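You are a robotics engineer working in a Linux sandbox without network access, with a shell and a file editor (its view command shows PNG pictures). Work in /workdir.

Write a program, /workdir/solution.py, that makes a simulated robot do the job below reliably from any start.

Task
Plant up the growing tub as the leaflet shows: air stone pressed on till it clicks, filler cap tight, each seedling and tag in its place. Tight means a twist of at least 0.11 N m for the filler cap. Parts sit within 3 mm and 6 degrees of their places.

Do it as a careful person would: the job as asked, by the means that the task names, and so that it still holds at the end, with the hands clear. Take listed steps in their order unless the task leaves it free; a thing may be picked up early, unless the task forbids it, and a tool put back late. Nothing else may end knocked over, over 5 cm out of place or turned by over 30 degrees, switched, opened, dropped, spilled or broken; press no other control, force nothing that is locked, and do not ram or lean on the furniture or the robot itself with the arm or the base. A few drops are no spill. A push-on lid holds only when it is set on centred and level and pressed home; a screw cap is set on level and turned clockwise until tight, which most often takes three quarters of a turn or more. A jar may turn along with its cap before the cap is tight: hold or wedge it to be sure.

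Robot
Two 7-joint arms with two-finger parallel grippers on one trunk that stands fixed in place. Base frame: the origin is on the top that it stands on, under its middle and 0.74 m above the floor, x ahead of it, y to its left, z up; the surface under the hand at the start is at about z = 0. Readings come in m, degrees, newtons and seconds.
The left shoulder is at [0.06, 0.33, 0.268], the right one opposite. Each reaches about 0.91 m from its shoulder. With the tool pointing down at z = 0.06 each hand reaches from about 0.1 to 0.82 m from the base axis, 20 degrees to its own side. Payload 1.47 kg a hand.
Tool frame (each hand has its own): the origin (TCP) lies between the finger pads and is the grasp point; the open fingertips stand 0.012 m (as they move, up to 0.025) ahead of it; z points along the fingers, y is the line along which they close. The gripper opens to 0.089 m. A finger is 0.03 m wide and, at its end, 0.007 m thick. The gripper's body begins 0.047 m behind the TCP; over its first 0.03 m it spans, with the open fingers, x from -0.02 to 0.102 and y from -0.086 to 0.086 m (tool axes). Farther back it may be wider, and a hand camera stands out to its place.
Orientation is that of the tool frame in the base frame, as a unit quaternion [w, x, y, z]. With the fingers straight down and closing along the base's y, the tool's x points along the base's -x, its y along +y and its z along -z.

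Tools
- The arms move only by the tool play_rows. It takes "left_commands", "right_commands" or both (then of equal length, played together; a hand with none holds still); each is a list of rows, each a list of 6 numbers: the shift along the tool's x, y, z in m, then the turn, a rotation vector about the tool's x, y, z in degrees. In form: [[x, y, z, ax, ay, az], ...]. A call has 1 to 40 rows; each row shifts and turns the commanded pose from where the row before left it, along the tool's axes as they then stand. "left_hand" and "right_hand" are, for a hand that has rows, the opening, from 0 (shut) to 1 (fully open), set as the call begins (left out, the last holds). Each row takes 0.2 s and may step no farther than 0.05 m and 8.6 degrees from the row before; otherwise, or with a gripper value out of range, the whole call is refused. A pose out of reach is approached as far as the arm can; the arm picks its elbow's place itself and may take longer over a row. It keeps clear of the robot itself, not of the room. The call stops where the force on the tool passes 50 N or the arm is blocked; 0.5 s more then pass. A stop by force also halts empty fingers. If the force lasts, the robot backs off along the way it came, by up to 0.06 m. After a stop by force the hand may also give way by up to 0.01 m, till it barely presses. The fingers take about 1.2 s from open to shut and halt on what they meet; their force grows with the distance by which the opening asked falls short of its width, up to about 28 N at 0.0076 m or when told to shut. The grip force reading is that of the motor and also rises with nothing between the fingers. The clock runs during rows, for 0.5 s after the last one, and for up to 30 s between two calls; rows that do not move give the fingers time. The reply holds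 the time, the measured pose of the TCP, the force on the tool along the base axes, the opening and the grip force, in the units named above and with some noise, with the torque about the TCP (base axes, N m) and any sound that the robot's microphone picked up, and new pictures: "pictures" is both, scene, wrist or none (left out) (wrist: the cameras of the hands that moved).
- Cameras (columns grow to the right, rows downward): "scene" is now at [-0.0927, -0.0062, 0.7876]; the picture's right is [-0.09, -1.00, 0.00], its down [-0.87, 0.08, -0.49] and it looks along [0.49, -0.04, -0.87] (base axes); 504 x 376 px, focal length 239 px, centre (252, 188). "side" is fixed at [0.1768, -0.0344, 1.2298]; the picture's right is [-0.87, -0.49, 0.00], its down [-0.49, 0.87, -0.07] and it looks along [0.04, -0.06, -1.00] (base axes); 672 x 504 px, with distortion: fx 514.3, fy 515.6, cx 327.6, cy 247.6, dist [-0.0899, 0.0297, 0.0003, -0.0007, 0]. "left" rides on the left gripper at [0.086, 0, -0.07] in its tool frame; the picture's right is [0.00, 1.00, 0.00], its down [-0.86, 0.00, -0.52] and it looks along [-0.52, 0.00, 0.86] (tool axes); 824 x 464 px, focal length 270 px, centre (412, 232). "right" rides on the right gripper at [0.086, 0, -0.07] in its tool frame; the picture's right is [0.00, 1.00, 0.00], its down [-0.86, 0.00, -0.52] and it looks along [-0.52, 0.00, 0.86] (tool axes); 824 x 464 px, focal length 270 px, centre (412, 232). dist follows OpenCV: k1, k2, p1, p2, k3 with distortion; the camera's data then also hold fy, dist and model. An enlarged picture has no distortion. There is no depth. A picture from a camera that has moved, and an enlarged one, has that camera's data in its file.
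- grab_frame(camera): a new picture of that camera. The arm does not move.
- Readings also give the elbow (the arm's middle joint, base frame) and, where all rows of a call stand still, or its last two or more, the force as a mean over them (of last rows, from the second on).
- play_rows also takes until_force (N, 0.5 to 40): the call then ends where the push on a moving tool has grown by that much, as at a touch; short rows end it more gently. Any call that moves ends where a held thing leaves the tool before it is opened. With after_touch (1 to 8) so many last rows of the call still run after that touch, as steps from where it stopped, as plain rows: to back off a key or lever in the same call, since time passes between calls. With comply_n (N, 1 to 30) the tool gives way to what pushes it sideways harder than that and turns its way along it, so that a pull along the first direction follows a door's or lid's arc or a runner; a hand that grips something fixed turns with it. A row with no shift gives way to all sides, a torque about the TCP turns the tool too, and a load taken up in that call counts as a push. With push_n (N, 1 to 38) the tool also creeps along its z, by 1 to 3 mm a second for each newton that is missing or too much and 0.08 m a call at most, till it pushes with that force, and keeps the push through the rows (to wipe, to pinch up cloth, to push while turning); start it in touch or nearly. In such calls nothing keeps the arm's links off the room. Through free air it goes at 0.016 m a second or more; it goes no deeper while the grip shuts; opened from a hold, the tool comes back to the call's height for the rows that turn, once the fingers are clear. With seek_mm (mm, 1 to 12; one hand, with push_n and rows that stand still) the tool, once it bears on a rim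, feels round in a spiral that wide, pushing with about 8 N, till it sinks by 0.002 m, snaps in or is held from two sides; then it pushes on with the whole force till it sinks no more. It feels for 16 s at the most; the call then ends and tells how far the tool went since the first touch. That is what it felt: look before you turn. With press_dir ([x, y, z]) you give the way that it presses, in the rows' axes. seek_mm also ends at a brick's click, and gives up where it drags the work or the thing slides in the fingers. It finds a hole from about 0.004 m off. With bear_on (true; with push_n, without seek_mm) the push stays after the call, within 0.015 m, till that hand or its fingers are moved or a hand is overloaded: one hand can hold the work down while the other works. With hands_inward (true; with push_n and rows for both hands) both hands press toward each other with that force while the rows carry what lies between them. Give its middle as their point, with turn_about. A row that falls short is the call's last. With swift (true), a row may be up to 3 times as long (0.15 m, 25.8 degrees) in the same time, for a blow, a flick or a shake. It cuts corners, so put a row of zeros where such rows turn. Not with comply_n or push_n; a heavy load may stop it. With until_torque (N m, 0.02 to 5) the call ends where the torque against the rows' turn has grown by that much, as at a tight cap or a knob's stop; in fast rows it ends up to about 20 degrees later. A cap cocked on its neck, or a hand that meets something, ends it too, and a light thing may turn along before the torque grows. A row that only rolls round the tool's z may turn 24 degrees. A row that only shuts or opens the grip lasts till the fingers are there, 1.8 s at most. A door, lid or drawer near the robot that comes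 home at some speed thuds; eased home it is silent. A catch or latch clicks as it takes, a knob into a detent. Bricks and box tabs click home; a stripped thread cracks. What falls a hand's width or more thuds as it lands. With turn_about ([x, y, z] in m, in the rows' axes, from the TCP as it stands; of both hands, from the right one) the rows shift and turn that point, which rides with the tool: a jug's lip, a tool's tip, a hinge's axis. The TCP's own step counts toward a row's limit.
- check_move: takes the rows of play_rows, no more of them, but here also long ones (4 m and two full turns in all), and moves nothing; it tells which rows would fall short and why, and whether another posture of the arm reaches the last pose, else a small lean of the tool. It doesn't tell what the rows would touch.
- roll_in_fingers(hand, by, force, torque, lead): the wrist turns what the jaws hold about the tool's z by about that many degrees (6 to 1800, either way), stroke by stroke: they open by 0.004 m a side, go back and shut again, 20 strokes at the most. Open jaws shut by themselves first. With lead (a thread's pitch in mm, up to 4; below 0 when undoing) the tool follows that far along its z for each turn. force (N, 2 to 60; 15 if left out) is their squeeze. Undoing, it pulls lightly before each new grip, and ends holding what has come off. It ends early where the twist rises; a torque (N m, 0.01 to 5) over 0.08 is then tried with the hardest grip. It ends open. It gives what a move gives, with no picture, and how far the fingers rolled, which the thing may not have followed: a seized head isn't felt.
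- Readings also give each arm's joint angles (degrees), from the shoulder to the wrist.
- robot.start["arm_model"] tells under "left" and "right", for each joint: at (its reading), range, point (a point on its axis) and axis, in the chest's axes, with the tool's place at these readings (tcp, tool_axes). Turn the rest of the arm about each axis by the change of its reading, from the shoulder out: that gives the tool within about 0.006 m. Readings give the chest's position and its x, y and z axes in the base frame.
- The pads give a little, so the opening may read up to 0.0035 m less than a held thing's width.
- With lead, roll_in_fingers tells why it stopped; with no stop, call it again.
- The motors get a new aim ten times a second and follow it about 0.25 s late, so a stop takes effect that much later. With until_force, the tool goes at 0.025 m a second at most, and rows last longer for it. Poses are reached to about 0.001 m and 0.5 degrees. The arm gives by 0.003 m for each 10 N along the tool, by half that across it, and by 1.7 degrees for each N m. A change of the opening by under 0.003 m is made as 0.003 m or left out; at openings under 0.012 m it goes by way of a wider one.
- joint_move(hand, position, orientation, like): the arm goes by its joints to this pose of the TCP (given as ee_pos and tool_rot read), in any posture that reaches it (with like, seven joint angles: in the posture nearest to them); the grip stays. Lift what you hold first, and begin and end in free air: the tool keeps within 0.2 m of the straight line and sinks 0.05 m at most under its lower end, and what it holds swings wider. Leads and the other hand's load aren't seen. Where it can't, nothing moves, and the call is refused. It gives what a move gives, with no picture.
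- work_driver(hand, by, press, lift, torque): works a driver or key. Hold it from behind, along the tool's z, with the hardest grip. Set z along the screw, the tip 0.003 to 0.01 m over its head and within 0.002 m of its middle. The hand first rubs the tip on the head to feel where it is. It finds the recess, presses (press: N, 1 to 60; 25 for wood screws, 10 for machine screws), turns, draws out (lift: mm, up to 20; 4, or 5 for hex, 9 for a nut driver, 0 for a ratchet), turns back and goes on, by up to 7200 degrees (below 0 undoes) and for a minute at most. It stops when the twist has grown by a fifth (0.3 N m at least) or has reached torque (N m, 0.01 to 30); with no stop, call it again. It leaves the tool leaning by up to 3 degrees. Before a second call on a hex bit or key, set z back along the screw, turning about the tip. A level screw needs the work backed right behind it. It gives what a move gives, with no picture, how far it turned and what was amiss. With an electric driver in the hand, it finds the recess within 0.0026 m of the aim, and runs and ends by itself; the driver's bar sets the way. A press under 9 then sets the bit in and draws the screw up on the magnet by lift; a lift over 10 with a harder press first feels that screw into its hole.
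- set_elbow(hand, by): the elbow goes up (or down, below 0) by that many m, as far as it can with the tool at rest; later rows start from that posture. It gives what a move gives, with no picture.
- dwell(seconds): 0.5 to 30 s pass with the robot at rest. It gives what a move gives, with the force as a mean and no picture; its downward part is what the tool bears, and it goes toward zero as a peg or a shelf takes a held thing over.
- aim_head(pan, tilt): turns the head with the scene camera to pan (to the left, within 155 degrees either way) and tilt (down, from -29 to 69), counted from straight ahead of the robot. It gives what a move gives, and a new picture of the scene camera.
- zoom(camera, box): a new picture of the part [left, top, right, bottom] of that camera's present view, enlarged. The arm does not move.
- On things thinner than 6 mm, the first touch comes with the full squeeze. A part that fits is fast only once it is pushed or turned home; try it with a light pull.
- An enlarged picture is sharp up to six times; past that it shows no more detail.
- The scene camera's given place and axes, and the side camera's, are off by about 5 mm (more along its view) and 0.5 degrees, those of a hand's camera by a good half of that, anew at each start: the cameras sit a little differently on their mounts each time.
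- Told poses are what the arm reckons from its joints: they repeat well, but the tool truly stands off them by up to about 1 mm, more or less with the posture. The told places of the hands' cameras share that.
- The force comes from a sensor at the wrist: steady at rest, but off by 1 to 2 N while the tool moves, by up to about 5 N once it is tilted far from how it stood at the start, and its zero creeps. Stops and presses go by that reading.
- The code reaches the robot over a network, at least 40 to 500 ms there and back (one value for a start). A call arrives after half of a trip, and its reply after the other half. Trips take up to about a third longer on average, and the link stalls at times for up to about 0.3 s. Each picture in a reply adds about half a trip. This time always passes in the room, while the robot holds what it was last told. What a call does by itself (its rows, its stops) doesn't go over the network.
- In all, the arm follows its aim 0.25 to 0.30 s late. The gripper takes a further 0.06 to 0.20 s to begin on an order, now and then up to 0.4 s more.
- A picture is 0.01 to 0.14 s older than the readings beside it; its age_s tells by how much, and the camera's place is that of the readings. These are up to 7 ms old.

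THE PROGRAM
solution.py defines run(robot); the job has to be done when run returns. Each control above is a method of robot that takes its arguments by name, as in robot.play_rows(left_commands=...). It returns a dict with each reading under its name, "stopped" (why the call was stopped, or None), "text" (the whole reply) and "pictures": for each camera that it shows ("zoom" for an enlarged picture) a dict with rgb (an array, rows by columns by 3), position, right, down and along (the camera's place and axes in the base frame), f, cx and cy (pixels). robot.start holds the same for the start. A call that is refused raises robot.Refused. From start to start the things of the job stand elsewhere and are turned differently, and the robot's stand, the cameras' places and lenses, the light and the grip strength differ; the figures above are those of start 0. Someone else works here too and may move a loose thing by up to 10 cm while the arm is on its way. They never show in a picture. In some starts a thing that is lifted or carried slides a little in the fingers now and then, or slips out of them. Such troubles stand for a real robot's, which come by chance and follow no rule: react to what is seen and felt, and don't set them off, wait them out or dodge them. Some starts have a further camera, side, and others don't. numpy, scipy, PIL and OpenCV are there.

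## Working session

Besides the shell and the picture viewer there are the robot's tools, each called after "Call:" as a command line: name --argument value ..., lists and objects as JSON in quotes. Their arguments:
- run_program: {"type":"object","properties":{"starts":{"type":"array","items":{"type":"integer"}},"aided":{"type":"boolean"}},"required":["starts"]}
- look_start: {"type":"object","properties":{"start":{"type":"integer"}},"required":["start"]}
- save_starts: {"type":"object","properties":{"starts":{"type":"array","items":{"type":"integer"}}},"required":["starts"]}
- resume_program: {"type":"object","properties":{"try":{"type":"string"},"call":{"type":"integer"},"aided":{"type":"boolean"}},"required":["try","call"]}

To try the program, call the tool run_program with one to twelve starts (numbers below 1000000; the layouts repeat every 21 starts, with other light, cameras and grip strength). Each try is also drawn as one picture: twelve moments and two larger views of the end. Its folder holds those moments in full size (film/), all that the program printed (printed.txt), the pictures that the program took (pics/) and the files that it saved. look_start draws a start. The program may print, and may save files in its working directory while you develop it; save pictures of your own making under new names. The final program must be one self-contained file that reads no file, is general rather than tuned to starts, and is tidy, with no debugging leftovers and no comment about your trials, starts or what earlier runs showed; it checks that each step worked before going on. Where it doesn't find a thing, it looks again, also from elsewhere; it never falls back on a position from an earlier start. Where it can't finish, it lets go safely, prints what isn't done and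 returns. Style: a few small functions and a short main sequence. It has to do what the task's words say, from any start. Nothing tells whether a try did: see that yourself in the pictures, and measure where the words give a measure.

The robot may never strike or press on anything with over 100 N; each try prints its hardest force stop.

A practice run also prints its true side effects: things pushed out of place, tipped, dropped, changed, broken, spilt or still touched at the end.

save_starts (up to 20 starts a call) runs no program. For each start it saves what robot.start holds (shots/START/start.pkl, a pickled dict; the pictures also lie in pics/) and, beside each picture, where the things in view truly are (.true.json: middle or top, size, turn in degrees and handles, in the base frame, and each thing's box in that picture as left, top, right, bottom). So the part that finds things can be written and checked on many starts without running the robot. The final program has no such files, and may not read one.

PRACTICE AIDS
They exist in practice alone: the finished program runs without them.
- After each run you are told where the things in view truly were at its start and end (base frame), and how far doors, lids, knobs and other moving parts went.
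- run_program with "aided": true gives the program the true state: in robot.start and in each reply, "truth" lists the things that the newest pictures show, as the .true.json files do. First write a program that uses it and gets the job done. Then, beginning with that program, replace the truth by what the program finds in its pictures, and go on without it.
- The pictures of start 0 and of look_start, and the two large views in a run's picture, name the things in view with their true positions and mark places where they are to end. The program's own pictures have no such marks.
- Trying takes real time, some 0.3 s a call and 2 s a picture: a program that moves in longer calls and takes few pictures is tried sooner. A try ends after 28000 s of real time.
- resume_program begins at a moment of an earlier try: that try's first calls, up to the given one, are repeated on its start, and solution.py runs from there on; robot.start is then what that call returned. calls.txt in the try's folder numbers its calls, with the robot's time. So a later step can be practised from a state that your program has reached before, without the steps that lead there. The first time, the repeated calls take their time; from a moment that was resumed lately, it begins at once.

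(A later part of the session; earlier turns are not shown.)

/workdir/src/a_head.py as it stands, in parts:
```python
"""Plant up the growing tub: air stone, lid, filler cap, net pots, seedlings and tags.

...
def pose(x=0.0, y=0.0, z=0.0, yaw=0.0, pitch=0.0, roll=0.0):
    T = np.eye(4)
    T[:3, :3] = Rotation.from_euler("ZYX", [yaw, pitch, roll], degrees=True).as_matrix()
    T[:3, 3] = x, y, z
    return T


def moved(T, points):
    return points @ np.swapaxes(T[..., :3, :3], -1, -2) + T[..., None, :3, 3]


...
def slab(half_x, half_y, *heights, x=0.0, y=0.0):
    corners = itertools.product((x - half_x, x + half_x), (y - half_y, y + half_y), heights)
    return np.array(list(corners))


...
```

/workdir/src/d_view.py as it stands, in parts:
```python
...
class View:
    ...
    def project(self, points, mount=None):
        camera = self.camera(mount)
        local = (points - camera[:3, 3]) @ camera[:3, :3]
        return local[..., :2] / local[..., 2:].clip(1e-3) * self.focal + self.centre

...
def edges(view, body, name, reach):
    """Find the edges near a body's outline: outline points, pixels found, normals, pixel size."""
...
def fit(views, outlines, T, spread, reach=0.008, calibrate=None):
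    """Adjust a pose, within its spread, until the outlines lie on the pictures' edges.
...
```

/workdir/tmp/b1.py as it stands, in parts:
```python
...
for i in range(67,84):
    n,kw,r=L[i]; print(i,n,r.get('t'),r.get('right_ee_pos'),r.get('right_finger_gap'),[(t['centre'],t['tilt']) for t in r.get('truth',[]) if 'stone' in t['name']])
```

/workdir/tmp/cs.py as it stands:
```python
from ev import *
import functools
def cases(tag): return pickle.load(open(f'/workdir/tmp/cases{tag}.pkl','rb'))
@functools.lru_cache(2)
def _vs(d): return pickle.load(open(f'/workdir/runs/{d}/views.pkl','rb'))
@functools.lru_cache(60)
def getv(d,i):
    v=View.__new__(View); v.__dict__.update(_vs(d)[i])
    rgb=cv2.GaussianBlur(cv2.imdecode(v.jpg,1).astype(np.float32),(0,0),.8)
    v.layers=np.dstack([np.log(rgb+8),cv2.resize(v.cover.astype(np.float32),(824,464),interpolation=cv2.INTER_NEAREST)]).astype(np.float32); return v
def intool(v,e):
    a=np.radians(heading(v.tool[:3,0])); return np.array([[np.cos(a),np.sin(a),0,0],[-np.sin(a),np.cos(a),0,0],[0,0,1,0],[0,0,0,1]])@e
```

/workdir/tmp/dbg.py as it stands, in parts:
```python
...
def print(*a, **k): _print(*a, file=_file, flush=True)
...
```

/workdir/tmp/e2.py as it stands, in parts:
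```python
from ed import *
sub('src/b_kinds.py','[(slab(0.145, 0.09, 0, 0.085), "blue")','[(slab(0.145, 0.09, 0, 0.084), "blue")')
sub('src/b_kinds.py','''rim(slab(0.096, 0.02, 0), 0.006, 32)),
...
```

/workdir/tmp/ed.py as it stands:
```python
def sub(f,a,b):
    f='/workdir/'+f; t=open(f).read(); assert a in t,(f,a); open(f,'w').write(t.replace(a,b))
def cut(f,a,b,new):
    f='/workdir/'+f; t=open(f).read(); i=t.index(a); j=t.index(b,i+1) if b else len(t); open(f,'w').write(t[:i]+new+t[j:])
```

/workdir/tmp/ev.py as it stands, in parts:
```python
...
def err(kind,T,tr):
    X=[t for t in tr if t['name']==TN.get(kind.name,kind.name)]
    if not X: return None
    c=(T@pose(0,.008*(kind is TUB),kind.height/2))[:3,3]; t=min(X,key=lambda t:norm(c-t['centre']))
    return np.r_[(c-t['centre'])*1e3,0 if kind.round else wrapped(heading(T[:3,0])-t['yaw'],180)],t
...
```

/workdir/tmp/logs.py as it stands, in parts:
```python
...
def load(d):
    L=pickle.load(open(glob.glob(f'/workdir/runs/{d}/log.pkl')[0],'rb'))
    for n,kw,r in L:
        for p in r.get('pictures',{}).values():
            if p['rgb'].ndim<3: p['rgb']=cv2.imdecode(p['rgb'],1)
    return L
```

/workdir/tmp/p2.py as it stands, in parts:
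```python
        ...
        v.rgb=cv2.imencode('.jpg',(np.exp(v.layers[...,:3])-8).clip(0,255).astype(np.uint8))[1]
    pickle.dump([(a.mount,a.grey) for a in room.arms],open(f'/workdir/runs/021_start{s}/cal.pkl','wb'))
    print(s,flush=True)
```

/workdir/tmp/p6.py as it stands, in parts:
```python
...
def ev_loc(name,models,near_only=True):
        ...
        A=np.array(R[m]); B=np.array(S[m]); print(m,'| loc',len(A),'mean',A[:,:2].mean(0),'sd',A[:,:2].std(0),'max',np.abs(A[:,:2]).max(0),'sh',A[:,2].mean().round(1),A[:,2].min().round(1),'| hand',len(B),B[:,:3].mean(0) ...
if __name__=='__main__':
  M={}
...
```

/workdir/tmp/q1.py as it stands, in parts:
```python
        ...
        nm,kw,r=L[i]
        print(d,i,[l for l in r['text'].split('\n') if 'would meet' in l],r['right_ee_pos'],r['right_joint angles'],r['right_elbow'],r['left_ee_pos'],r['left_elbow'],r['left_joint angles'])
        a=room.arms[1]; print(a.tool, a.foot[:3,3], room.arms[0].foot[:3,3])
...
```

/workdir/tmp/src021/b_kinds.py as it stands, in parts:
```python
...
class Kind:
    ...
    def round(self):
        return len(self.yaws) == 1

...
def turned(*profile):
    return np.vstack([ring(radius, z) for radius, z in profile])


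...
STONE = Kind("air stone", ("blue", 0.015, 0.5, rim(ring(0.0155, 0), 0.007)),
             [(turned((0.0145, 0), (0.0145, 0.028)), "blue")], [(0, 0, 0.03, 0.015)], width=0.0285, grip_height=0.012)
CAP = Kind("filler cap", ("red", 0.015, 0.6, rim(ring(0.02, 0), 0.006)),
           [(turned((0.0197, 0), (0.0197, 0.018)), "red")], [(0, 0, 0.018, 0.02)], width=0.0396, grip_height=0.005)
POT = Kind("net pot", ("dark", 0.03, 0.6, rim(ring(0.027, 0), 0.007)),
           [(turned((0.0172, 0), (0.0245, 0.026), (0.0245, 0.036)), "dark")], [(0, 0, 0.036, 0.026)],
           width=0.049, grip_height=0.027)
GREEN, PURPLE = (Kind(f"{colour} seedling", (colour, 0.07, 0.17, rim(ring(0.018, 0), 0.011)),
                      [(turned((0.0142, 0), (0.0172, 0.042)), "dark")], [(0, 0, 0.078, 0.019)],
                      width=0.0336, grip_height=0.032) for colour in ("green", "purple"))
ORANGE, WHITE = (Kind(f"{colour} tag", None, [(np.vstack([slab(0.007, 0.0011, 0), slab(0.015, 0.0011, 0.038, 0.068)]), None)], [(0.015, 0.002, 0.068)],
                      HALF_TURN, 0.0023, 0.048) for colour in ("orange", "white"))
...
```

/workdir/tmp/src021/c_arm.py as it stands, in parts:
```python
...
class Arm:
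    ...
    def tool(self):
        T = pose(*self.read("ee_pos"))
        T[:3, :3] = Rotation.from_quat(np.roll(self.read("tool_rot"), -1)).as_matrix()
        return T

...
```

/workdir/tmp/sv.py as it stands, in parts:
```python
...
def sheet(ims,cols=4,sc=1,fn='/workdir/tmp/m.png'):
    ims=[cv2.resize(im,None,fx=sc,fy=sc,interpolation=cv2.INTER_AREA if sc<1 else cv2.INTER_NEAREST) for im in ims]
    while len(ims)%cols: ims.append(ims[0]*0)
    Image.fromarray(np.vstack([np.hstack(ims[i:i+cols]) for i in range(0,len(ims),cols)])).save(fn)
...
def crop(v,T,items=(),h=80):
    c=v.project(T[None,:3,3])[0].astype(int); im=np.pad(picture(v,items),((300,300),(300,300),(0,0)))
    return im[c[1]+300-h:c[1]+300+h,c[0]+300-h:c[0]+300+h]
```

```bash
cd /workdir/tmp && cat > p7.py <<'E'
from cs import *
def shape(name,make,p0,hu,zc,whats=('in hand','locate'),nmax=120):
    C=[c for c in cases('021') if c[3].endswith(name) and c[2] in whats]; C=C[::max(1,len(C)//nmax)]
    p=np.array(p0,float); data=[]
    for c in C:
        v=getv(c[0],c[1]); k=K[c[3]]; e=err(k,c[5],v.truth)
        if not e or norm(e[0][:3])>10 or e[1]['tilt']>1 or (c[2]=='locate' and v.tool[2,3]>.2): continue
        T=c[4].copy(); T[:3,3]=np.array(e[1]['centre'])-[0,0,zc]; data.append((c,T))
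    for it,reach in enumerate((.003,.002,.0015,.001)):
        F=[]
        for c,T in data:
            v=getv(c[0],c[1]); pts,px,nm,pixel=edges(v,moved(T,make(p/1e3)),hu if c[2]=='locate' else None,reach); loc=moved(inv(T),pts)
            if len(pts)<20: continue
            r=((px-v.project(pts))*nm).sum(1); ok=np.abs(r)<20
            # jacobians
            B=make(p/1e3).reshape(-1,3); d=norm(loc[:,None]-B,axis=2); w=1/(d+1e-4)**4; w/=w.sum(1,keepdims=True)
            J=[((v.project(moved(T,loc+w@(make((p+np.eye(len(p))[j])/1e3).reshape(-1,3)-B)))-v.project(pts))*nm).sum(1) for j in range(len(p))]
            Jp=[((v.project(pts+np.eye(3)[j]*1e-3)-v.project(pts))*nm).sum(1) for j in range(3)]
            F.append((r[ok],np.array(J).T[ok],np.array(Jp).T[ok]))
        dp=np.zeros(len(p)); xs=[np.zeros(3) for f in F]
        for _ in range(10):
            H=np.eye(len(p))*.01; g=np.zeros(len(p)); tmp=[]
            for (r,J,Jp),x in zip(F,xs):
                W=.15/(1+(r-J@dp-Jp@x)**2); A=Jp.T@(W[:,None]*Jp)+np.eye(3)/.6**2; Bm=Jp.T@(W[:,None]*J); b=Jp.T@(W*r)
                H+=J.T@(W[:,None]*J)-Bm.T@np.linalg.solve(A,Bm); g+=J.T@(W*r)-Bm.T@np.linalg.solve(A,b); tmp.append((A,Bm,b))
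            dp=np.linalg.solve(H,g); xs=[np.linalg.solve(A,b-Bm@dp) for A,Bm,b in tmp]
        p+=dp
    print(name,len(F),list(p.round(2).tolist()),'pose offs',np.mean(xs,0).round(2),np.std(xs,0))
if __name__=='__main__':
  shape('net pot',lambda p:np.array([turned((p[0],0),(p[1],p[3])),turned((p[2],p[3]),(p[2],p[4]))]),[16,21,25.7,26,36],'dark',.018)
  shape('air stone',lambda p:turned((p[0],p[1]),(p[0],p[2])),[14.5,0,28],'blue',.015)
  shape('filler cap',lambda p:turned((p[0],p[1]),(p[0],p[2])),[19.7,0,18],'red',.009)
  shape('seedling',lambda p:turned((p[0],p[3]),(p[1],p[2])),[14.2,17.2,42,0],'dark',.039)
E
time python3 p7.py; cat > p8.py <<'E'
from cs import *
ims=[]
for nm,zc in (('seedling',.039),('air stone',.015),('filler cap',.009),('tag',.034)):
    C=[c for c in cases('021') if c[3].endswith(nm) and c[2]=='in hand']
    for c in C[1::max(1,len(C)//5)][:5]:
        v=getv(c[0],c[1]); k=K[c[3]]; e=err(k,c[5],v.truth); T=c[4].copy(); T[:3,3]=np.array(e[1]['centre'])-[0,0,zc]
        im=crop(v,T@pose(z=zc),[(k.outlines,T)],90); im=(255*(im/255)**.7).astype(np.uint8); ims.append(cv2.resize(im,(300,300),interpolation=cv2.INTER_CUBIC))
    print(e[1])
sheet(ims,5)
E
python3 p8.py
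```

```text
net pot 139 [16.47, 22.2, 25.59, 26.95, 37.01] pose offs [-0.1 -0.   0.1] [0.3 0.3 0.3]
air stone 49 [14.34, 0.53, 28.85] pose offs [ 0.1 -0.1  0. ] [0.3 0.3 0.3]
filler cap 41 [19.68, 0.99, 18.4] pose offs [0.1 0.  0. ] [0.3 0.4 0.4]
seedling 75 [14.46, 17.25, 44.18, 4.34] pose offs [ 0.1 -0.1  0. ] [0.4 0.4 0.2]
{'name': 'green basil seedling', 'centre': [0.286, -0.35, 0.146], 'size': [0.035, 0.035, 0.078], 'yaw': 68.0, 'tilt': 0, 'foot_top_z': [0.106, 0.185]}
{'name': 'air stone', 'centre': [0.175, 0.046, 0.058], 'size': [0.029, 0.029, 0.03], 'yaw': -160.0, 'tilt': 0, 'foot_top_z': [0.043, 0.074]}
{'name': 'filler cap', 'centre': [0.362, 0.069, 0.151], 'size': [0.04, 0.04, 0.018], 'yaw': 17.0, 'tilt': 0, 'foot_top_z': [0.142, 0.16]}
{'name': 'experiment tag', 'centre': [0.302, -0.168, 0.165], 'size': [0.03, 0.002, 0.068], 'yaw': 86.0, 'tilt': 5, 'foot_top_z': [0.13, 0.2]}
real	0m16.977s
user	0m16.391s
sys	0m1.194s
```

View /workdir/tmp/m.png

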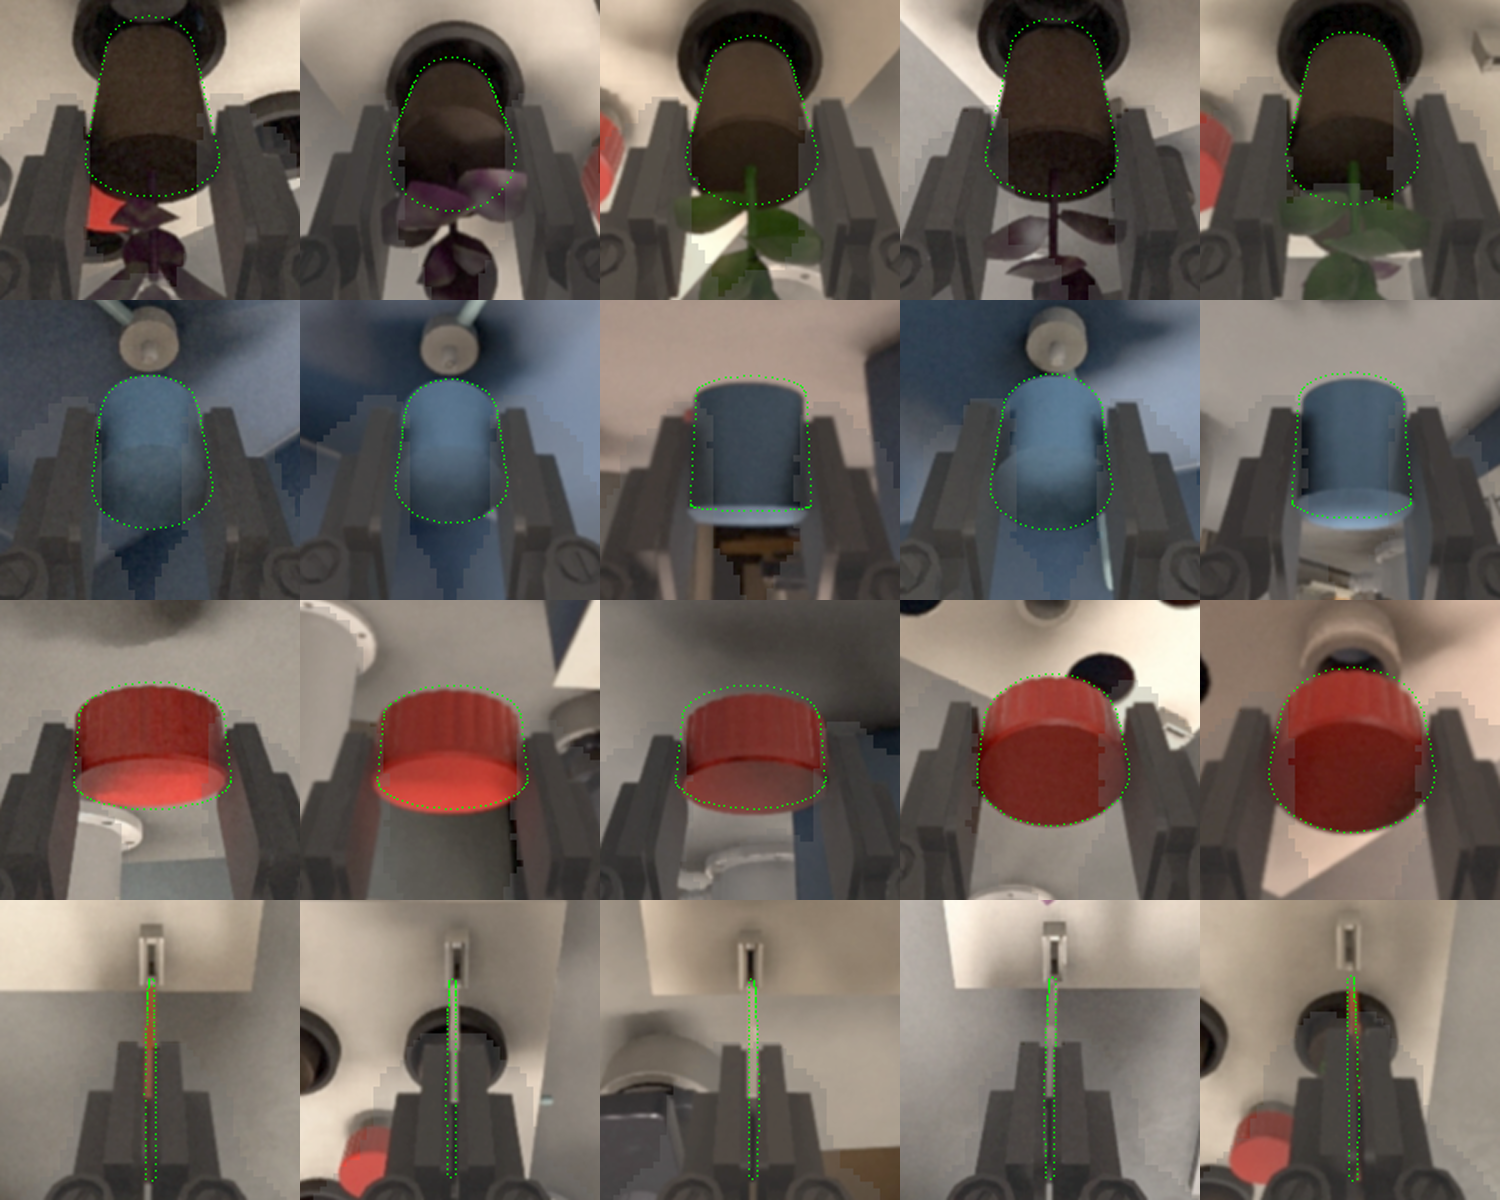

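```bash
cd /workdir/tmp && cat > p9.py <<'E'
from p6 import *
from p7 import shape
shape('air stone',lambda p:turned((p[0],p[1]),(p[0],p[2]),(p[3],p[4])),[14.4,.5,28,10,30.5],'blue',.015)
shape('seedling',lambda p:turned((p[4],p[5]),(p[0],p[3]),(p[1],p[2])),[14.5,17.25,44.2,7,12,1],'dark',.039)
ev_loc('net pot',{'a':[(np.array([turned((.0165,0),(.0222,.027)),turned((.0256,.027),(.0256,.037))]),'dark')],'b':[(np.array([turned((.0165,0),(.0222,.027)),turned((.0256,.027),(.0256,.037))]),None)]})
ev_loc('air stone',{'old':STONE.outlines,'a':[(turned((.01435,.0005),(.01435,.028),(.01,.0305)),'blue')]})
ev_loc('filler cap',{'old':CAP.outlines,'a':[(turned((.0197,.001),(.0197,.0185)),'red')]})
ev_loc('seedling',{'old':GREEN.outlines,'a':[(turned((.0145,.0043),(.01725,.0442)),'dark')]})
E
time python3 p9.py
```

```text
air stone 49 [14.37, 0.59, 28.78, 9.19, 31.74] pose offs [ 0.1 -0.1  0. ] [0.3 0.3 0.3]
seedling 75 [14.43, 17.25, 44.17, 4.38, 14.25, 3.91] pose offs [ 0.1 -0.1  0. ] [0.4 0.4 0.2]
a | loc 62 mean [-0.5 -0.2] sd [1.7 0.6] max [12.8  1.4] sh 9.3 3.1 | hand 82 [-1.5 -0.1 -0.9] sd [1.3 0.5 0.8] max [5.3 1.3 4.8] sh 8.6 6.1
b | loc 62 mean [-0.5 -0.1] sd [1.5 1. ] max [10.2  6.2] sh 9.3 3.4 | hand 82 [-1.5 -0.1 -0.9] sd [1.3 0.5 0.8] max [5.3 1.3 4.8] sh 8.6 6.1
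old | loc 17 mean [-0.5 -0.1] sd [0.8 0.4] max [2.4 0.9] sh 9.9 8.1 | hand 32 [-0.6  0.   0.3] sd [1.1 0.6 0.8] max [3.7 1.2 2.3] sh 8.6 6.6
a | loc 17 mean [-0.3 -0.1] sd [0.7 0.4] max [2.2 1. ] sh 9.9 7.6 | hand 32 [0.7 0.  1.1] sd [0.9 0.6 0.7] max [3.3 1.2 2.9] sh 8.9 7.1
old | loc 14 mean [-0.5  0. ] sd [0.8 0.5] max [2.1 0.9] sh 10.0 9.9 | hand 28 [-0.7  0.2 -0.1] sd [0.6 0.6 0.8] max [2.5 1.3 1.6] sh 9.5 8.9
a | loc 14 mean [0. 0.] sd [0.7 0.5] max [1.6 0.9] sh 10.0 10.0 | hand 28 [-0.2  0.2 -0.3] sd [0.6 0.6 0.8] max [1.6 1.3 1.5] sh 9.5 8.7
old | loc 25 mean [-0.9  0.1] sd [0.6 0.5] max [2.2 1. ] sh 8.7 8.0 | hand 50 [-0.8 -0.1  1.8] sd [0.7 0.6 0.6] max [2.  1.6 3.1] sh 9.1 8.1
a | loc 25 mean [0.  0.1] sd [0.5 0.5] max [1.1 1. ] sh 8.8 7.7 | hand 50 [-0.3 -0.2 -0.2] sd [0.7 0.6 0.6] max [1.5 1.6 1.9] sh 9.1 7.9
real	0m23.702s
user	0m23.262s
sys	0m0.855s
```

```bash
cd /workdir/tmp && cat > e4.py <<'E'
from ed import *
sub('src/b_kinds.py','[(turned((0.0145, 0), (0.0145, 0.028)), "blue")]','[(turned((0.0144, 0), (0.0144, 0.028), (0.009, 0.031)), "blue")]')
sub('src/b_kinds.py','[(turned((0.0197, 0), (0.0197, 0.018)), "red")]','[(turned((0.0197, 0.001), (0.0197, 0.0185)), "red")]')
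sub('src/b_kinds.py','[(turned((0.0172, 0), (0.0245, 0.026), (0.0245, 0.036)), "dark")], [(0, 0, 0.036, 0.026)],','[(np.array([turned((0.0165, 0), (0.022, 0.027)), turned((0.0256, 0.027), (0.0256, 0.0368))]), "dark")],\n           [(0, 0, 0.036, 0.026)],')
sub('src/b_kinds.py','turned((0.0142, 0), (0.0172, 0.042))','turned((0.0145, 0.0043), (0.0172, 0.0442))')
sub('src/b_kinds.py','np.vstack([slab(0.007, 0.0011, 0), slab(0.015, 0.0011, 0.038, 0.068)])','np.array([slab(0.007, 0.0011, 0, 0.038), slab(0.015, 0.0011, 0.038, 0.068)])')
E
python3 e4.py; cat > p10.py <<'E'
from cs import *
for name in ('net pot','seedling','air stone','filler cap'):
  H=[c for c in cases('021') if c[3].endswith(name) and c[2]=='in hand'][:60]; S=collections.defaultdict(list); ims=[]
  for c in H:
    v=getv(c[0],c[1]); k=K[c[3]]; e=err(k,c[4],v.truth)
    if not e or norm(e[0])>10: continue
    T0=c[4].copy(); T0[:3,3]-=e[0][:3]/1e3
    for sp in (.002,.0007,.0004):
      for off in ((0,0,0),(.003,0,0),(0,0,.003)):
        g=inv(T0)@v.tool@pose(*off)
        T2,sh=fit([v],[(moved(inv(g),b),None) for b,nm in k.outlines],v.tool,[sp,.001,sp,0,0,0],.006); e=err(k,T2@inv(g),v.truth)
        S[sp,off].append(np.r_[intool(v,e[0])[:3],sh*10])
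        if name=='net pot' and sp==.002 and off==(0,0,0) and abs(S[sp,off][-1][0])>2.2:
            im=crop(v,T0@pose(z=.02),[(k.outlines,T2@inv(g))],90); ims.append(cv2.resize((255*(im/255)**.6).astype(np.uint8),(300,300),interpolation=cv2.INTER_CUBIC))
  for m in S: B=np.array(S[m]); print(name,m,B[:,:3].mean(0),'sd',B[:,:3].std(0),'max',np.abs(B[:,:3]).max(0))
  if ims: sheet(ims[:10],5)
E
time python3 p10.py
```

```text
net pot (0.002, (0, 0, 0)) [-1.7  0.  -0.7] sd [1.6 0.5 0.9] max [10.5  1.2  4.5]
net pot (0.002, (0.003, 0, 0)) [-1.8  0.  -0.8] sd [1.5 0.5 0.9] max [8.6 1.2 4.6]
net pot (0.002, (0, 0, 0.003)) [-1.5  0.  -0.5] sd [1.2 0.5 0.8] max [4.4 1.2 4.3]
net pot (0.0007, (0, 0, 0)) [-1.1  0.  -0.2] sd [0.8 0.5 0.4] max [2.6 1.3 1.4]
net pot (0.0007, (0.003, 0, 0)) [-1.8  0.  -0.7] sd [0.7 0.5 0.4] max [3.5 1.2 1.6]
net pot (0.0007, (0, 0, 0.003)) [-0.4  0.   0.4] sd [0.7 0.5 0.5] max [1.9 1.2 2.1]
net pot (0.0004, (0, 0, 0)) [-0.7  0.   0. ] sd [0.5 0.5 0.3] max [1.7 1.2 1.1]
net pot (0.0004, (0.003, 0, 0)) [-1.9  0.1 -0.7] sd [0.4 0.5 0.5] max [2.9 1.2 1.9]
net pot (0.0004, (0, 0, 0.003)) [ 0.5 -0.1  1.3] sd [0.4 0.6 0.4] max [1.4 1.3 2.5]
seedling (0.002, (0, 0, 0)) [-0.2 -0.2 -0. ] sd [0.7 0.6 0.5] max [1.5 1.6 1.3]
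seedling (0.002, (0.003, 0, 0)) [-0.3 -0.2 -0.1] sd [0.6 0.6 0.5] max [1.5 1.6 1.1]
seedling (0.002, (0, 0, 0.003)) [-0.  -0.2  0.5] sd [0.7 0.6 1.8] max [1.5 1.6 8.5]
seedling (0.0007, (0, 0, 0)) [-0.2 -0.2 -0. ] sd [0.6 0.6 0.4] max [1.2 1.6 1. ]
seedling (0.0007, (0.003, 0, 0)) [-0.6 -0.1 -0.4] sd [0.6 0.6 0.4] max [1.6 1.6 1.2]
seedling (0.0007, (0, 0, 0.003)) [ 0.3 -0.2  0.7] sd [0.6 0.6 0.6] max [1.3 1.6 2.5]
seedling (0.0004, (0, 0, 0)) [-0.1 -0.2  0. ] sd [0.5 0.6 0.4] max [1.  1.6 0.9]
seedling (0.0004, (0.003, 0, 0)) [-1.  -0.1 -0.7] sd [0.4 0.6 0.4] max [1.8 1.6 1.4]
seedling (0.0004, (0, 0, 0.003)) [ 0.6 -0.1  1.6] sd [0.5 0.6 0.5] max [1.6 1.6 2.6]
air stone (0.002, (0, 0, 0)) [-0.1  0.   0.6] sd [0.8 0.6 0.7] max [2.3 1.2 2.5]
air stone (0.002, (0.003, 0, 0)) [-0.2  0.   0.5] sd [0.8 0.6 0.7] max [2.2 1.2 2.4]
air stone (0.002, (0, 0, 0.003)) [-0.   0.   0.7] sd [0.8 0.6 0.7] max [2.5 1.2 2.6]
air stone (0.0007, (0, 0, 0)) [-0.2  0.   0.5] sd [0.6 0.6 0.6] max [1.4 1.2 1.8]
air stone (0.0007, (0.003, 0, 0)) [-0.9  0.   0. ] sd [0.5 0.6 0.6] max [2.1 1.3 1.2]
air stone (0.0007, (0, 0, 0.003)) [0.4 0.  1.1] sd [0.6 0.6 0.6] max [2.1 1.2 2.3]
air stone (0.0004, (0, 0, 0)) [-0.3  0.   0.5] sd [0.4 0.6 0.5] max [1.3 1.2 1.2]
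air stone (0.0004, (0.003, 0, 0)) [-1.6  0.  -0.3] sd [0.4 0.6 0.6] max [2.5 1.2 1.3]
air stone (0.0004, (0, 0, 0.003)) [0.7 0.  1.5] sd [0.5 0.6 0.5] max [1.7 1.2 2.3]
filler cap (0.002, (0, 0, 0)) [-0.1  0.2 -0.3] sd [0.6 0.6 0.8] max [1.5 1.3 1.5]
filler cap (0.002, (0.003, 0, 0)) [-0.2  0.2 -0.3] sd [0.6 0.6 0.8] max [1.6 1.3 1.5]
filler cap (0.002, (0, 0, 0.003)) [-0.1  0.2 -0.2] sd [0.6 0.6 0.8] max [1.3 1.3 1.4]
filler cap (0.0007, (0, 0, 0)) [-0.1  0.2 -0.2] sd [0.5 0.6 0.7] max [0.9 1.3 1.3]
filler cap (0.0007, (0.003, 0, 0)) [-0.5  0.2 -0.5] sd [0.5 0.6 0.7] max [1.6 1.3 1.6]
filler cap (0.0007, (0, 0, 0.003)) [0.3 0.2 0.1] sd [0.4 0.6 0.6] max [1.2 1.3 1.6]
filler cap (0.0004, (0, 0, 0)) [-0.   0.2 -0.2] sd [0.4 0.6 0.6] max [0.8 1.3 1.3]
filler cap (0.0004, (0.003, 0, 0)) [-1.   0.2 -0.8] sd [0.4 0.6 0.7] max [1.6 1.3 1.8]
filler cap (0.0004, (0, 0, 0.003)) [0.8 0.2 0.7] sd [0.4 0.6 0.5] max [1.5 1.3 1.9]
real	0m42.536s
user	0m42.258s
sys	0m0.504s
```

View /workdir/tmp/m.png

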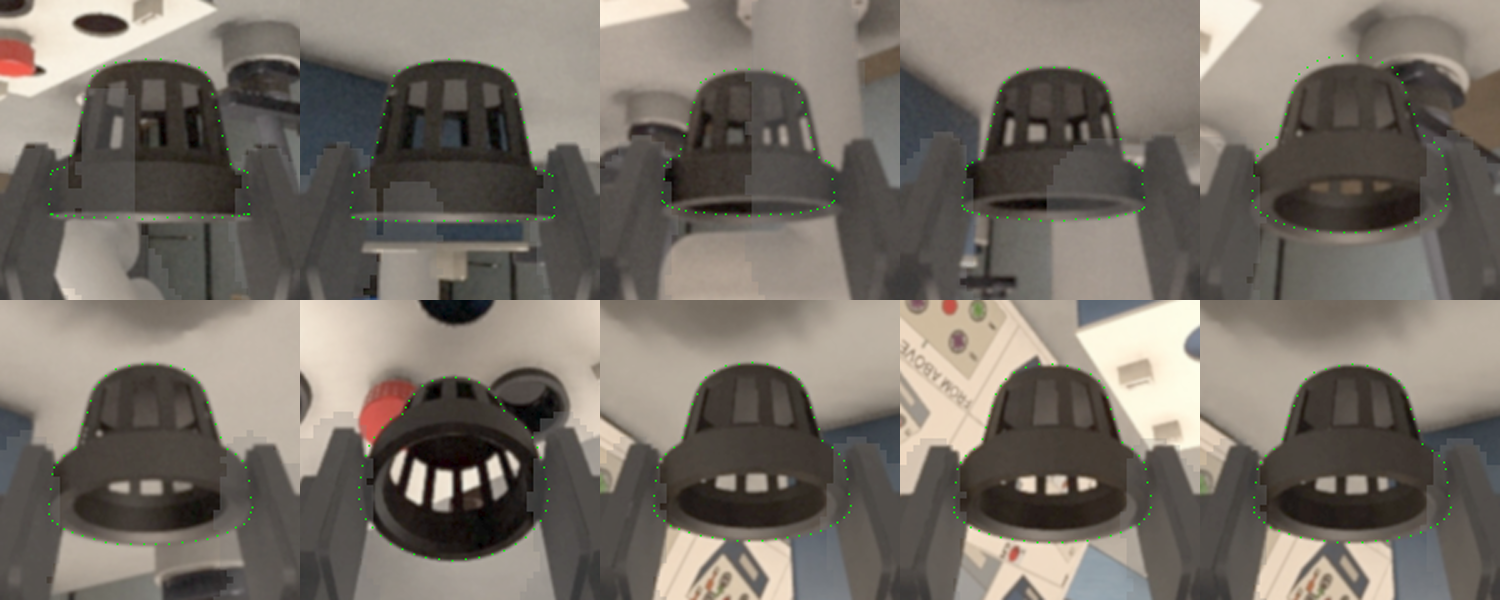

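```bash
cd /workdir/tmp && cat > fin.py <<'E'
# true final offsets of seated parts in the lid's frame
import sys,glob,pickle,numpy as np
np.set_printoptions(precision=1,suppress=True,linewidth=200)
def final(d):
    L=pickle.load(open(d+'/log.pkl','rb')); S={}
    for n,kw,r in L:
        lid=[t for t in r.get('truth',[]) if t['name']=='tub lid' and abs(t['centre'][2]-.095)<.003]
        if not lid: continue
        lid=lid[0]; a=np.radians(lid['yaw']); R=np.array([[np.cos(a),np.sin(a)],[-np.sin(a),np.cos(a)]])
        for t in r['truth']:
            p=R@(np.array(t['centre'])-lid['centre'])[:2]; k=t['name'].split()[-1]
            if k not in('pot','seedling','tag','cap') or abs(p[0])>.15 or abs(p[1])>.09 or not .06<t['centre'][2]<.135: continue
            q=np.sign(p)*([.122,.043] if k=='tag' else [0,0] if k=='cap' else [.066,.043])
            S[k,*np.round(q,3)]=(t['name'][0],(p-q)*1e3,(t['centre'][2]-{'pot':.081,'seedling':.105,'tag':.123,'cap':.109}[k])*1e3,t['tilt'])
    return S
if __name__=='__main__':
  for d in sorted(glob.glob('/workdir/runs/'+sys.argv[1]+'*')):
    S=final(d); print(d[-7:],' | '.join(k+' '+' '.join(f"{np.hypot(*v[1]):.1f}"+(f"z{v[2]:.0f}" if abs(v[2])>1.5 else '')+(f"t{v[3]}" if v[3]>1 else '') for kk,v in sorted(S.items()) if kk[0]==k) for k in('cap','pot','seedling','tag')))
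E
python3 fin.py 021
```

```text
start21 cap 0.0 | pot 1.4 1.6 0.7 1.4 | seedling 2.4 1.4 1.3 0.6 | tag 0.8 2.7t5
start22 cap 0.0 | pot 1.1 1.1 2.2 | seedling  | tag 
start23 cap 0.0 | pot 1.9 0.8 1.5 | seedling  | tag 
start24 cap 0.0 | pot 1.5 1.2 2.0 0.5 | seedling 1.8 1.6 1.7 0.5 | tag 0.7 2.5t5 1.7t5 1.8t5
start25 cap 0.0 | pot 0.5 | seedling  | tag 
start26 cap 0.0 | pot 1.5 1.6 1.9 1.0 | seedling 1.2 0.4 1.9 2.0 | tag 2.8t4 1.7 0.5 2.8t5
start27 cap 0.0 | pot 1.4 1.0 1.0 1.4 | seedling 1.4 1.4 2.0 1.4 | tag 0.0 1.0t2 3.0t5 1.4
start28 cap 0.0 | pot 1.0 1.2 1.2 2.0 | seedling 2.4 1.6 1.9 1.8 | tag 2.8t5
start29 cap  | pot  | seedling  | tag 
start30 cap 0.0 | pot 1.1 | seedling  | tag 
start31 cap  | pot  | seedling  | tag 
start32 cap 0.0 | pot 1.7 1.2 1.1 0.3 | seedling 3.0 1.2 2.0 0.9 | tag 1.4 1.1 3.2t5 1.2
```

```bash
cd /workdir/tmp && cat > fin2.py <<'E'
from fin import *
for s in (21,24,26,27,32):
    d=f'/workdir/runs/021_start{s}'; S=final(d)
    print(s,[(v[0],k[1:],v[1].round(1).tolist(),v[3]) for k,v in sorted(S.items()) if k[0]=='tag'].__repr__().replace('np.float64',''))
L=pickle.load(open('/workdir/runs/021_start24/log.pkl','rb'))
for i in range(410,475):
    n,kw,r=L[i]
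    if 'truth' not in r: continue
    p=np.array(r['right_ee_pos']); X=[t for t in r['truth'] if 'tag' in t['name']]
    if not X: continue
    t=min(X,key=lambda t:np.linalg.norm(t['centre']-p))
    if p[2]<.2: print(i,n,{k:v for k,v in kw.items() if 'comm' not in k},p*1e3,np.array(t['centre'])*1e3,t['tilt'],t['yaw'],r['right_contact_force'],r['right_finger_gap'])
E
python3 fin2.py | cut -c1-230
```

```text
21 [('e', ((0.122), (-0.043)), [0.7, -0.4], 0), ('e', ((0.122), (0.043)), [0.3, -2.7], 5)]
24 [('c', ((-0.122), (-0.043)), [-0.7, 0.1], 0), ('c', ((-0.122), (0.043)), [-0.4, 2.5], 5), ('e', ((0.122), (-0.043)), [-0.9, 1.4], 5), ('e', ((0.122), (0.043)), [-0.4, 1.8], 5)]
26 [('c', ((-0.122), (-0.043)), [0.5, -2.8], 4), ('c', ((-0.122), (0.043)), [0.9, -1.4], 0), ('e', ((0.122), (-0.043)), [0.2, 0.5], 0), ('e', ((0.122), (0.043)), [-0.5, 2.8], 5)]
27 [('c', ((-0.122), (-0.043)), [0.0, -0.0], 0), ('c', ((-0.122), (0.043)), [0.0, 1.0], 2), ('e', ((0.122), (-0.043)), [0.0, -3.0], 5), ('e', ((0.122), (0.043)), [1.0, -1.0], 0)]
32 [('e', ((-0.122), (-0.043)), [0.8, -1.1], 0), ('e', ((-0.122), (0.043)), [0.3, -1.1], 0), ('c', ((0.122), (-0.043)), [0.7, 3.1], 5), ('c', ((0.122), (0.043)), [0.2, 1.1], 0)]
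410 play_rows {} [ 172.1 -277.3  189.2] [ 174. -273.  123.] 2 -6.0 [0.2, 0.4, 0.4] 0.0188Traceback (most recent call last):
  File "/workdir/tmp/fin2.py", line 9, in <module>
    p=np.array(r['right_ee_pos']); X=[t for t in r['truth'] if 'tag' in t['name']]
               ~^^^^^^^^^^^^^^^^
KeyError: 'right_ee_pos'
```

```bash
cd /workdir/tmp && cat > fin2.py <<'E'
from fin import *
from scipy.spatial.transform import Rotation
for s in (24,26,32):
  L=pickle.load(open(f'/workdir/runs/021_start{s}/log.pkl','rb')); rd={}; shown=0
  for i,(n,kw,r) in enumerate(L):
    rd.update(r)
    if 'truth' not in r or n!='play_rows': continue
    side='right' if 'right_commands' in kw else 'left'
    p=np.array(rd[side+'_ee_pos']); X=[t for t in r['truth'] if 'tag' in t['name']]
    if not X: continue
    t=min(X,key=lambda t:np.linalg.norm(t['centre']-p)); R=Rotation.from_quat(np.roll(rd[side+'_tool_rot'],-1)).as_matrix()
    if p[2]<.195 and np.linalg.norm(t['centre']-p)<.08 and .12<t['centre'][2]<.13: print(s,i,{k[-5:]:round(v,2) for k,v in kw.items() if 'comm' not in k},'tag in tool',(t['centre']-p)@R*1e3,'z',t['centre'][2],'tilt',t['tilt'],'roll',round(np.degrees(R[2,1]),1),'F',rd[side+'_contact_force']@R,rd[side+'_finger_gap'])
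E
python3 fin2.py | cut -c1-200
```

```text
24 408 {'ush_n': 10, 'ek_mm': 4} tag in tool [ 6.3 -1.1 39.2] z 0.123 tilt 3 roll -0.8 F [ 2.2 -7.6 -6.9] 0.0028
24 409 {'_hand': 0.21} tag in tool [ 6.6 -1.1 39.4] z 0.123 tilt 2 roll -1.1 F [ 0.2 -0.4 -0.3] 0.0188
24 410 {} tag in tool [15.1 -5.  64.4] z 0.123 tilt 2 roll 0.4 F [ 0.1 -0.4 -0.4] 0.0188
24 429 {'force': 2} tag in tool [-0.4 -0.9 37.5] z 0.123 tilt 0 roll 0.0 F [-0.2 -0.1 -0.7] 0.0024
24 430 {'_hand': 0.21} tag in tool [-0.3  1.  37.5] z 0.123 tilt 3 roll -0.0 F [-0.  -0.2 -0.2] 0.018
24 431 {} tag in tool [-0.1  0.9 67.8] z 0.123 tilt 3 roll -0.0 F [-0.  -0.2 -0.2] 0.018
24 450 {'force': 2} tag in tool [-0.7 -0.6 37.8] z 0.123 tilt 0 roll 0.1 F [-0.3 -0.6 -1.2] 0.0024
24 451 {'_hand': 0.21} tag in tool [-0.6  0.4 37.7] z 0.123 tilt 1 roll 0.1 F [ 0.  -0.7 -0.2] 0.018
24 452 {} tag in tool [-0.9  0.1 67.7] z 0.123 tilt 1 roll 0.1 F [ 0.  -0.7 -0.3] 0.018
24 472 {'ush_n': 10, 'ek_mm': 4} tag in tool [-1.1 -0.1 37.6] z 0.123 tilt 1 roll -0.3 F [-3.4 -2.9 -7.8] 0.0024
24 473 {'_hand': 0.21} tag in tool [-1.  -0.8 37.6] z 0.123 tilt 0 roll -0.5 F [-0.2 -0.5 -0.3] 0.018
24 474 {} tag in tool [-1.6 -3.1 64.9] z 0.123 tilt 0 roll 0.0 F [-0.1 -0.5  0.2] 0.018
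26 392 {'force': 2} tag in tool [ 0.5  0.7 37.7] z 0.123 tilt 0 roll -0.1 F [ 0.  -1.3 -0.5] 0.0023
26 393 {'_hand': 0.21} tag in tool [ 0.3 -2.2 37.7] z 0.123 tilt 5 roll -0.1 F [ 0.5 -0.5  0.3] 0.0182
26 394 {} tag in tool [ 0.1 -1.5 67.6] z 0.123 tilt 5 roll -0.1 F [ 0.5 -0.4  0.5] 0.0182
26 414 {'ush_n': 10, 'ek_mm': 4} tag in tool [ 1.2 -0.  38.3] z 0.123 tilt 0 roll -0.2 F [ -0.8   0.3 -10.9] 0.0023
26 415 {'_hand': 0.21} tag in tool [ 1.3 -0.3 38.3] z 0.123 tilt 0 roll -0.1 F [ 0.5 -0.3  0.5] 0.0182
26 416 {} tag in tool [ 2.6 -0.7 62.6] z 0.123 tilt 0 roll -0.2 F [ 0.4 -0.4  0.5] 0.0182
26 435 {'force': 2} tag in tool [ 0.   0.4 37.5] z 0.123 tilt 0 roll 0.1 F [ 0.5 -0.4 -0.2] 0.0023
26 436 {'_hand': 0.21} tag in tool [ 0.1  0.4 37.4] z 0.123 tilt 0 roll 0.1 F [ 0.3 -0.4  0.3] 0.0182
26 437 {} tag in tool [ 0.2  0.  67.3] z 0.123 tilt 0 roll 0.1 F [ 0.4 -0.3  0.3] 0.0182
26 456 {'force': 2} tag in tool [ 0.1  0.6 37.7] z 0.123 tilt 0 roll -0.1 F [ 0.2 -0.5 -0.6] 0.0023
26 457 {'_hand': 0.21} tag in tool [ 0.3  2.5 37.6] z 0.123 tilt 4 roll -0.1 F [ 0.4 -0.6  0.2] 0.0182
26 458 {} tag in tool [ 0.1  2.4 67.8] z 0.123 tilt 4 roll -0.1 F [ 0.4 -0.5  0.4] 0.0182
32 324 {'ush_n': 10, 'ek_mm': 4} tag in tool [ 1.  -0.8 37.5] z 0.123 tilt 3 roll -1.1 F [ 7.8 -6.  -7.1] 0.0022
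32 325 {'_hand': 0.2} tag in tool [ 2.8 -0.7 37.2] z 0.123 tilt 2 roll -1.2 F [0.2 0.3 0.1] 0.0181
32 326 {} tag in tool [ 6.8 -6.  60.9] z 0.123 tilt 2 roll 0.3 F [0.1 0.3 0.4] 0.0181
32 345 {'force': 2} tag in tool [-0.9  0.1 37.9] z 0.123 tilt 0 roll -0.0 F [ 0.2  0.8 -0.5] 0.0022
32 346 {'_hand': 0.2} tag in tool [-0.9  1.2 37.9] z 0.123 tilt 3 roll -0.0 F [0.3 0.6 0. ] 0.0181
32 347 {} tag in tool [-0.8  1.1 67.7] z 0.123 tilt 3 roll -0.0 F [0.2 0.5 0.5] 0.0181
32 366 {'force': 2} tag in tool [-0.6 -0.2 38.5] z 0.123 tilt 0 roll 0.1 F [-0.1 -0.1 -0.6] 0.0022
32 367 {'_hand': 0.2} tag in tool [-0.7 -0.1 38.5] z 0.123 tilt 0 roll 0.1 F [-0.1  0.   0.1] 0.0181
32 368 {} tag in tool [-0.5  0.5 68.2] z 0.123 tilt 0 roll 0.1 F [-0.  -0.3  0.5] 0.0181
32 388 {'ush_n': 10, 'ek_mm': 4} tag in tool [-1.5  0.5 37.1] z 0.123 tilt 0 roll -0.2 F [-2.7 -1.7 -6.9] 0.0022
32 389 {'_hand': 0.2} tag in tool [-1.4 -0.3 37.1] z 0.123 tilt 0 roll -0.3 F [-0.  -0.6  0.4] 0.0181
32 390 {} tag in tool [-1.4 -0.3 63.8] z 0.123 tilt 0 roll -0.1 F [ 0.2 -0.4  0.2] 0.0181
```

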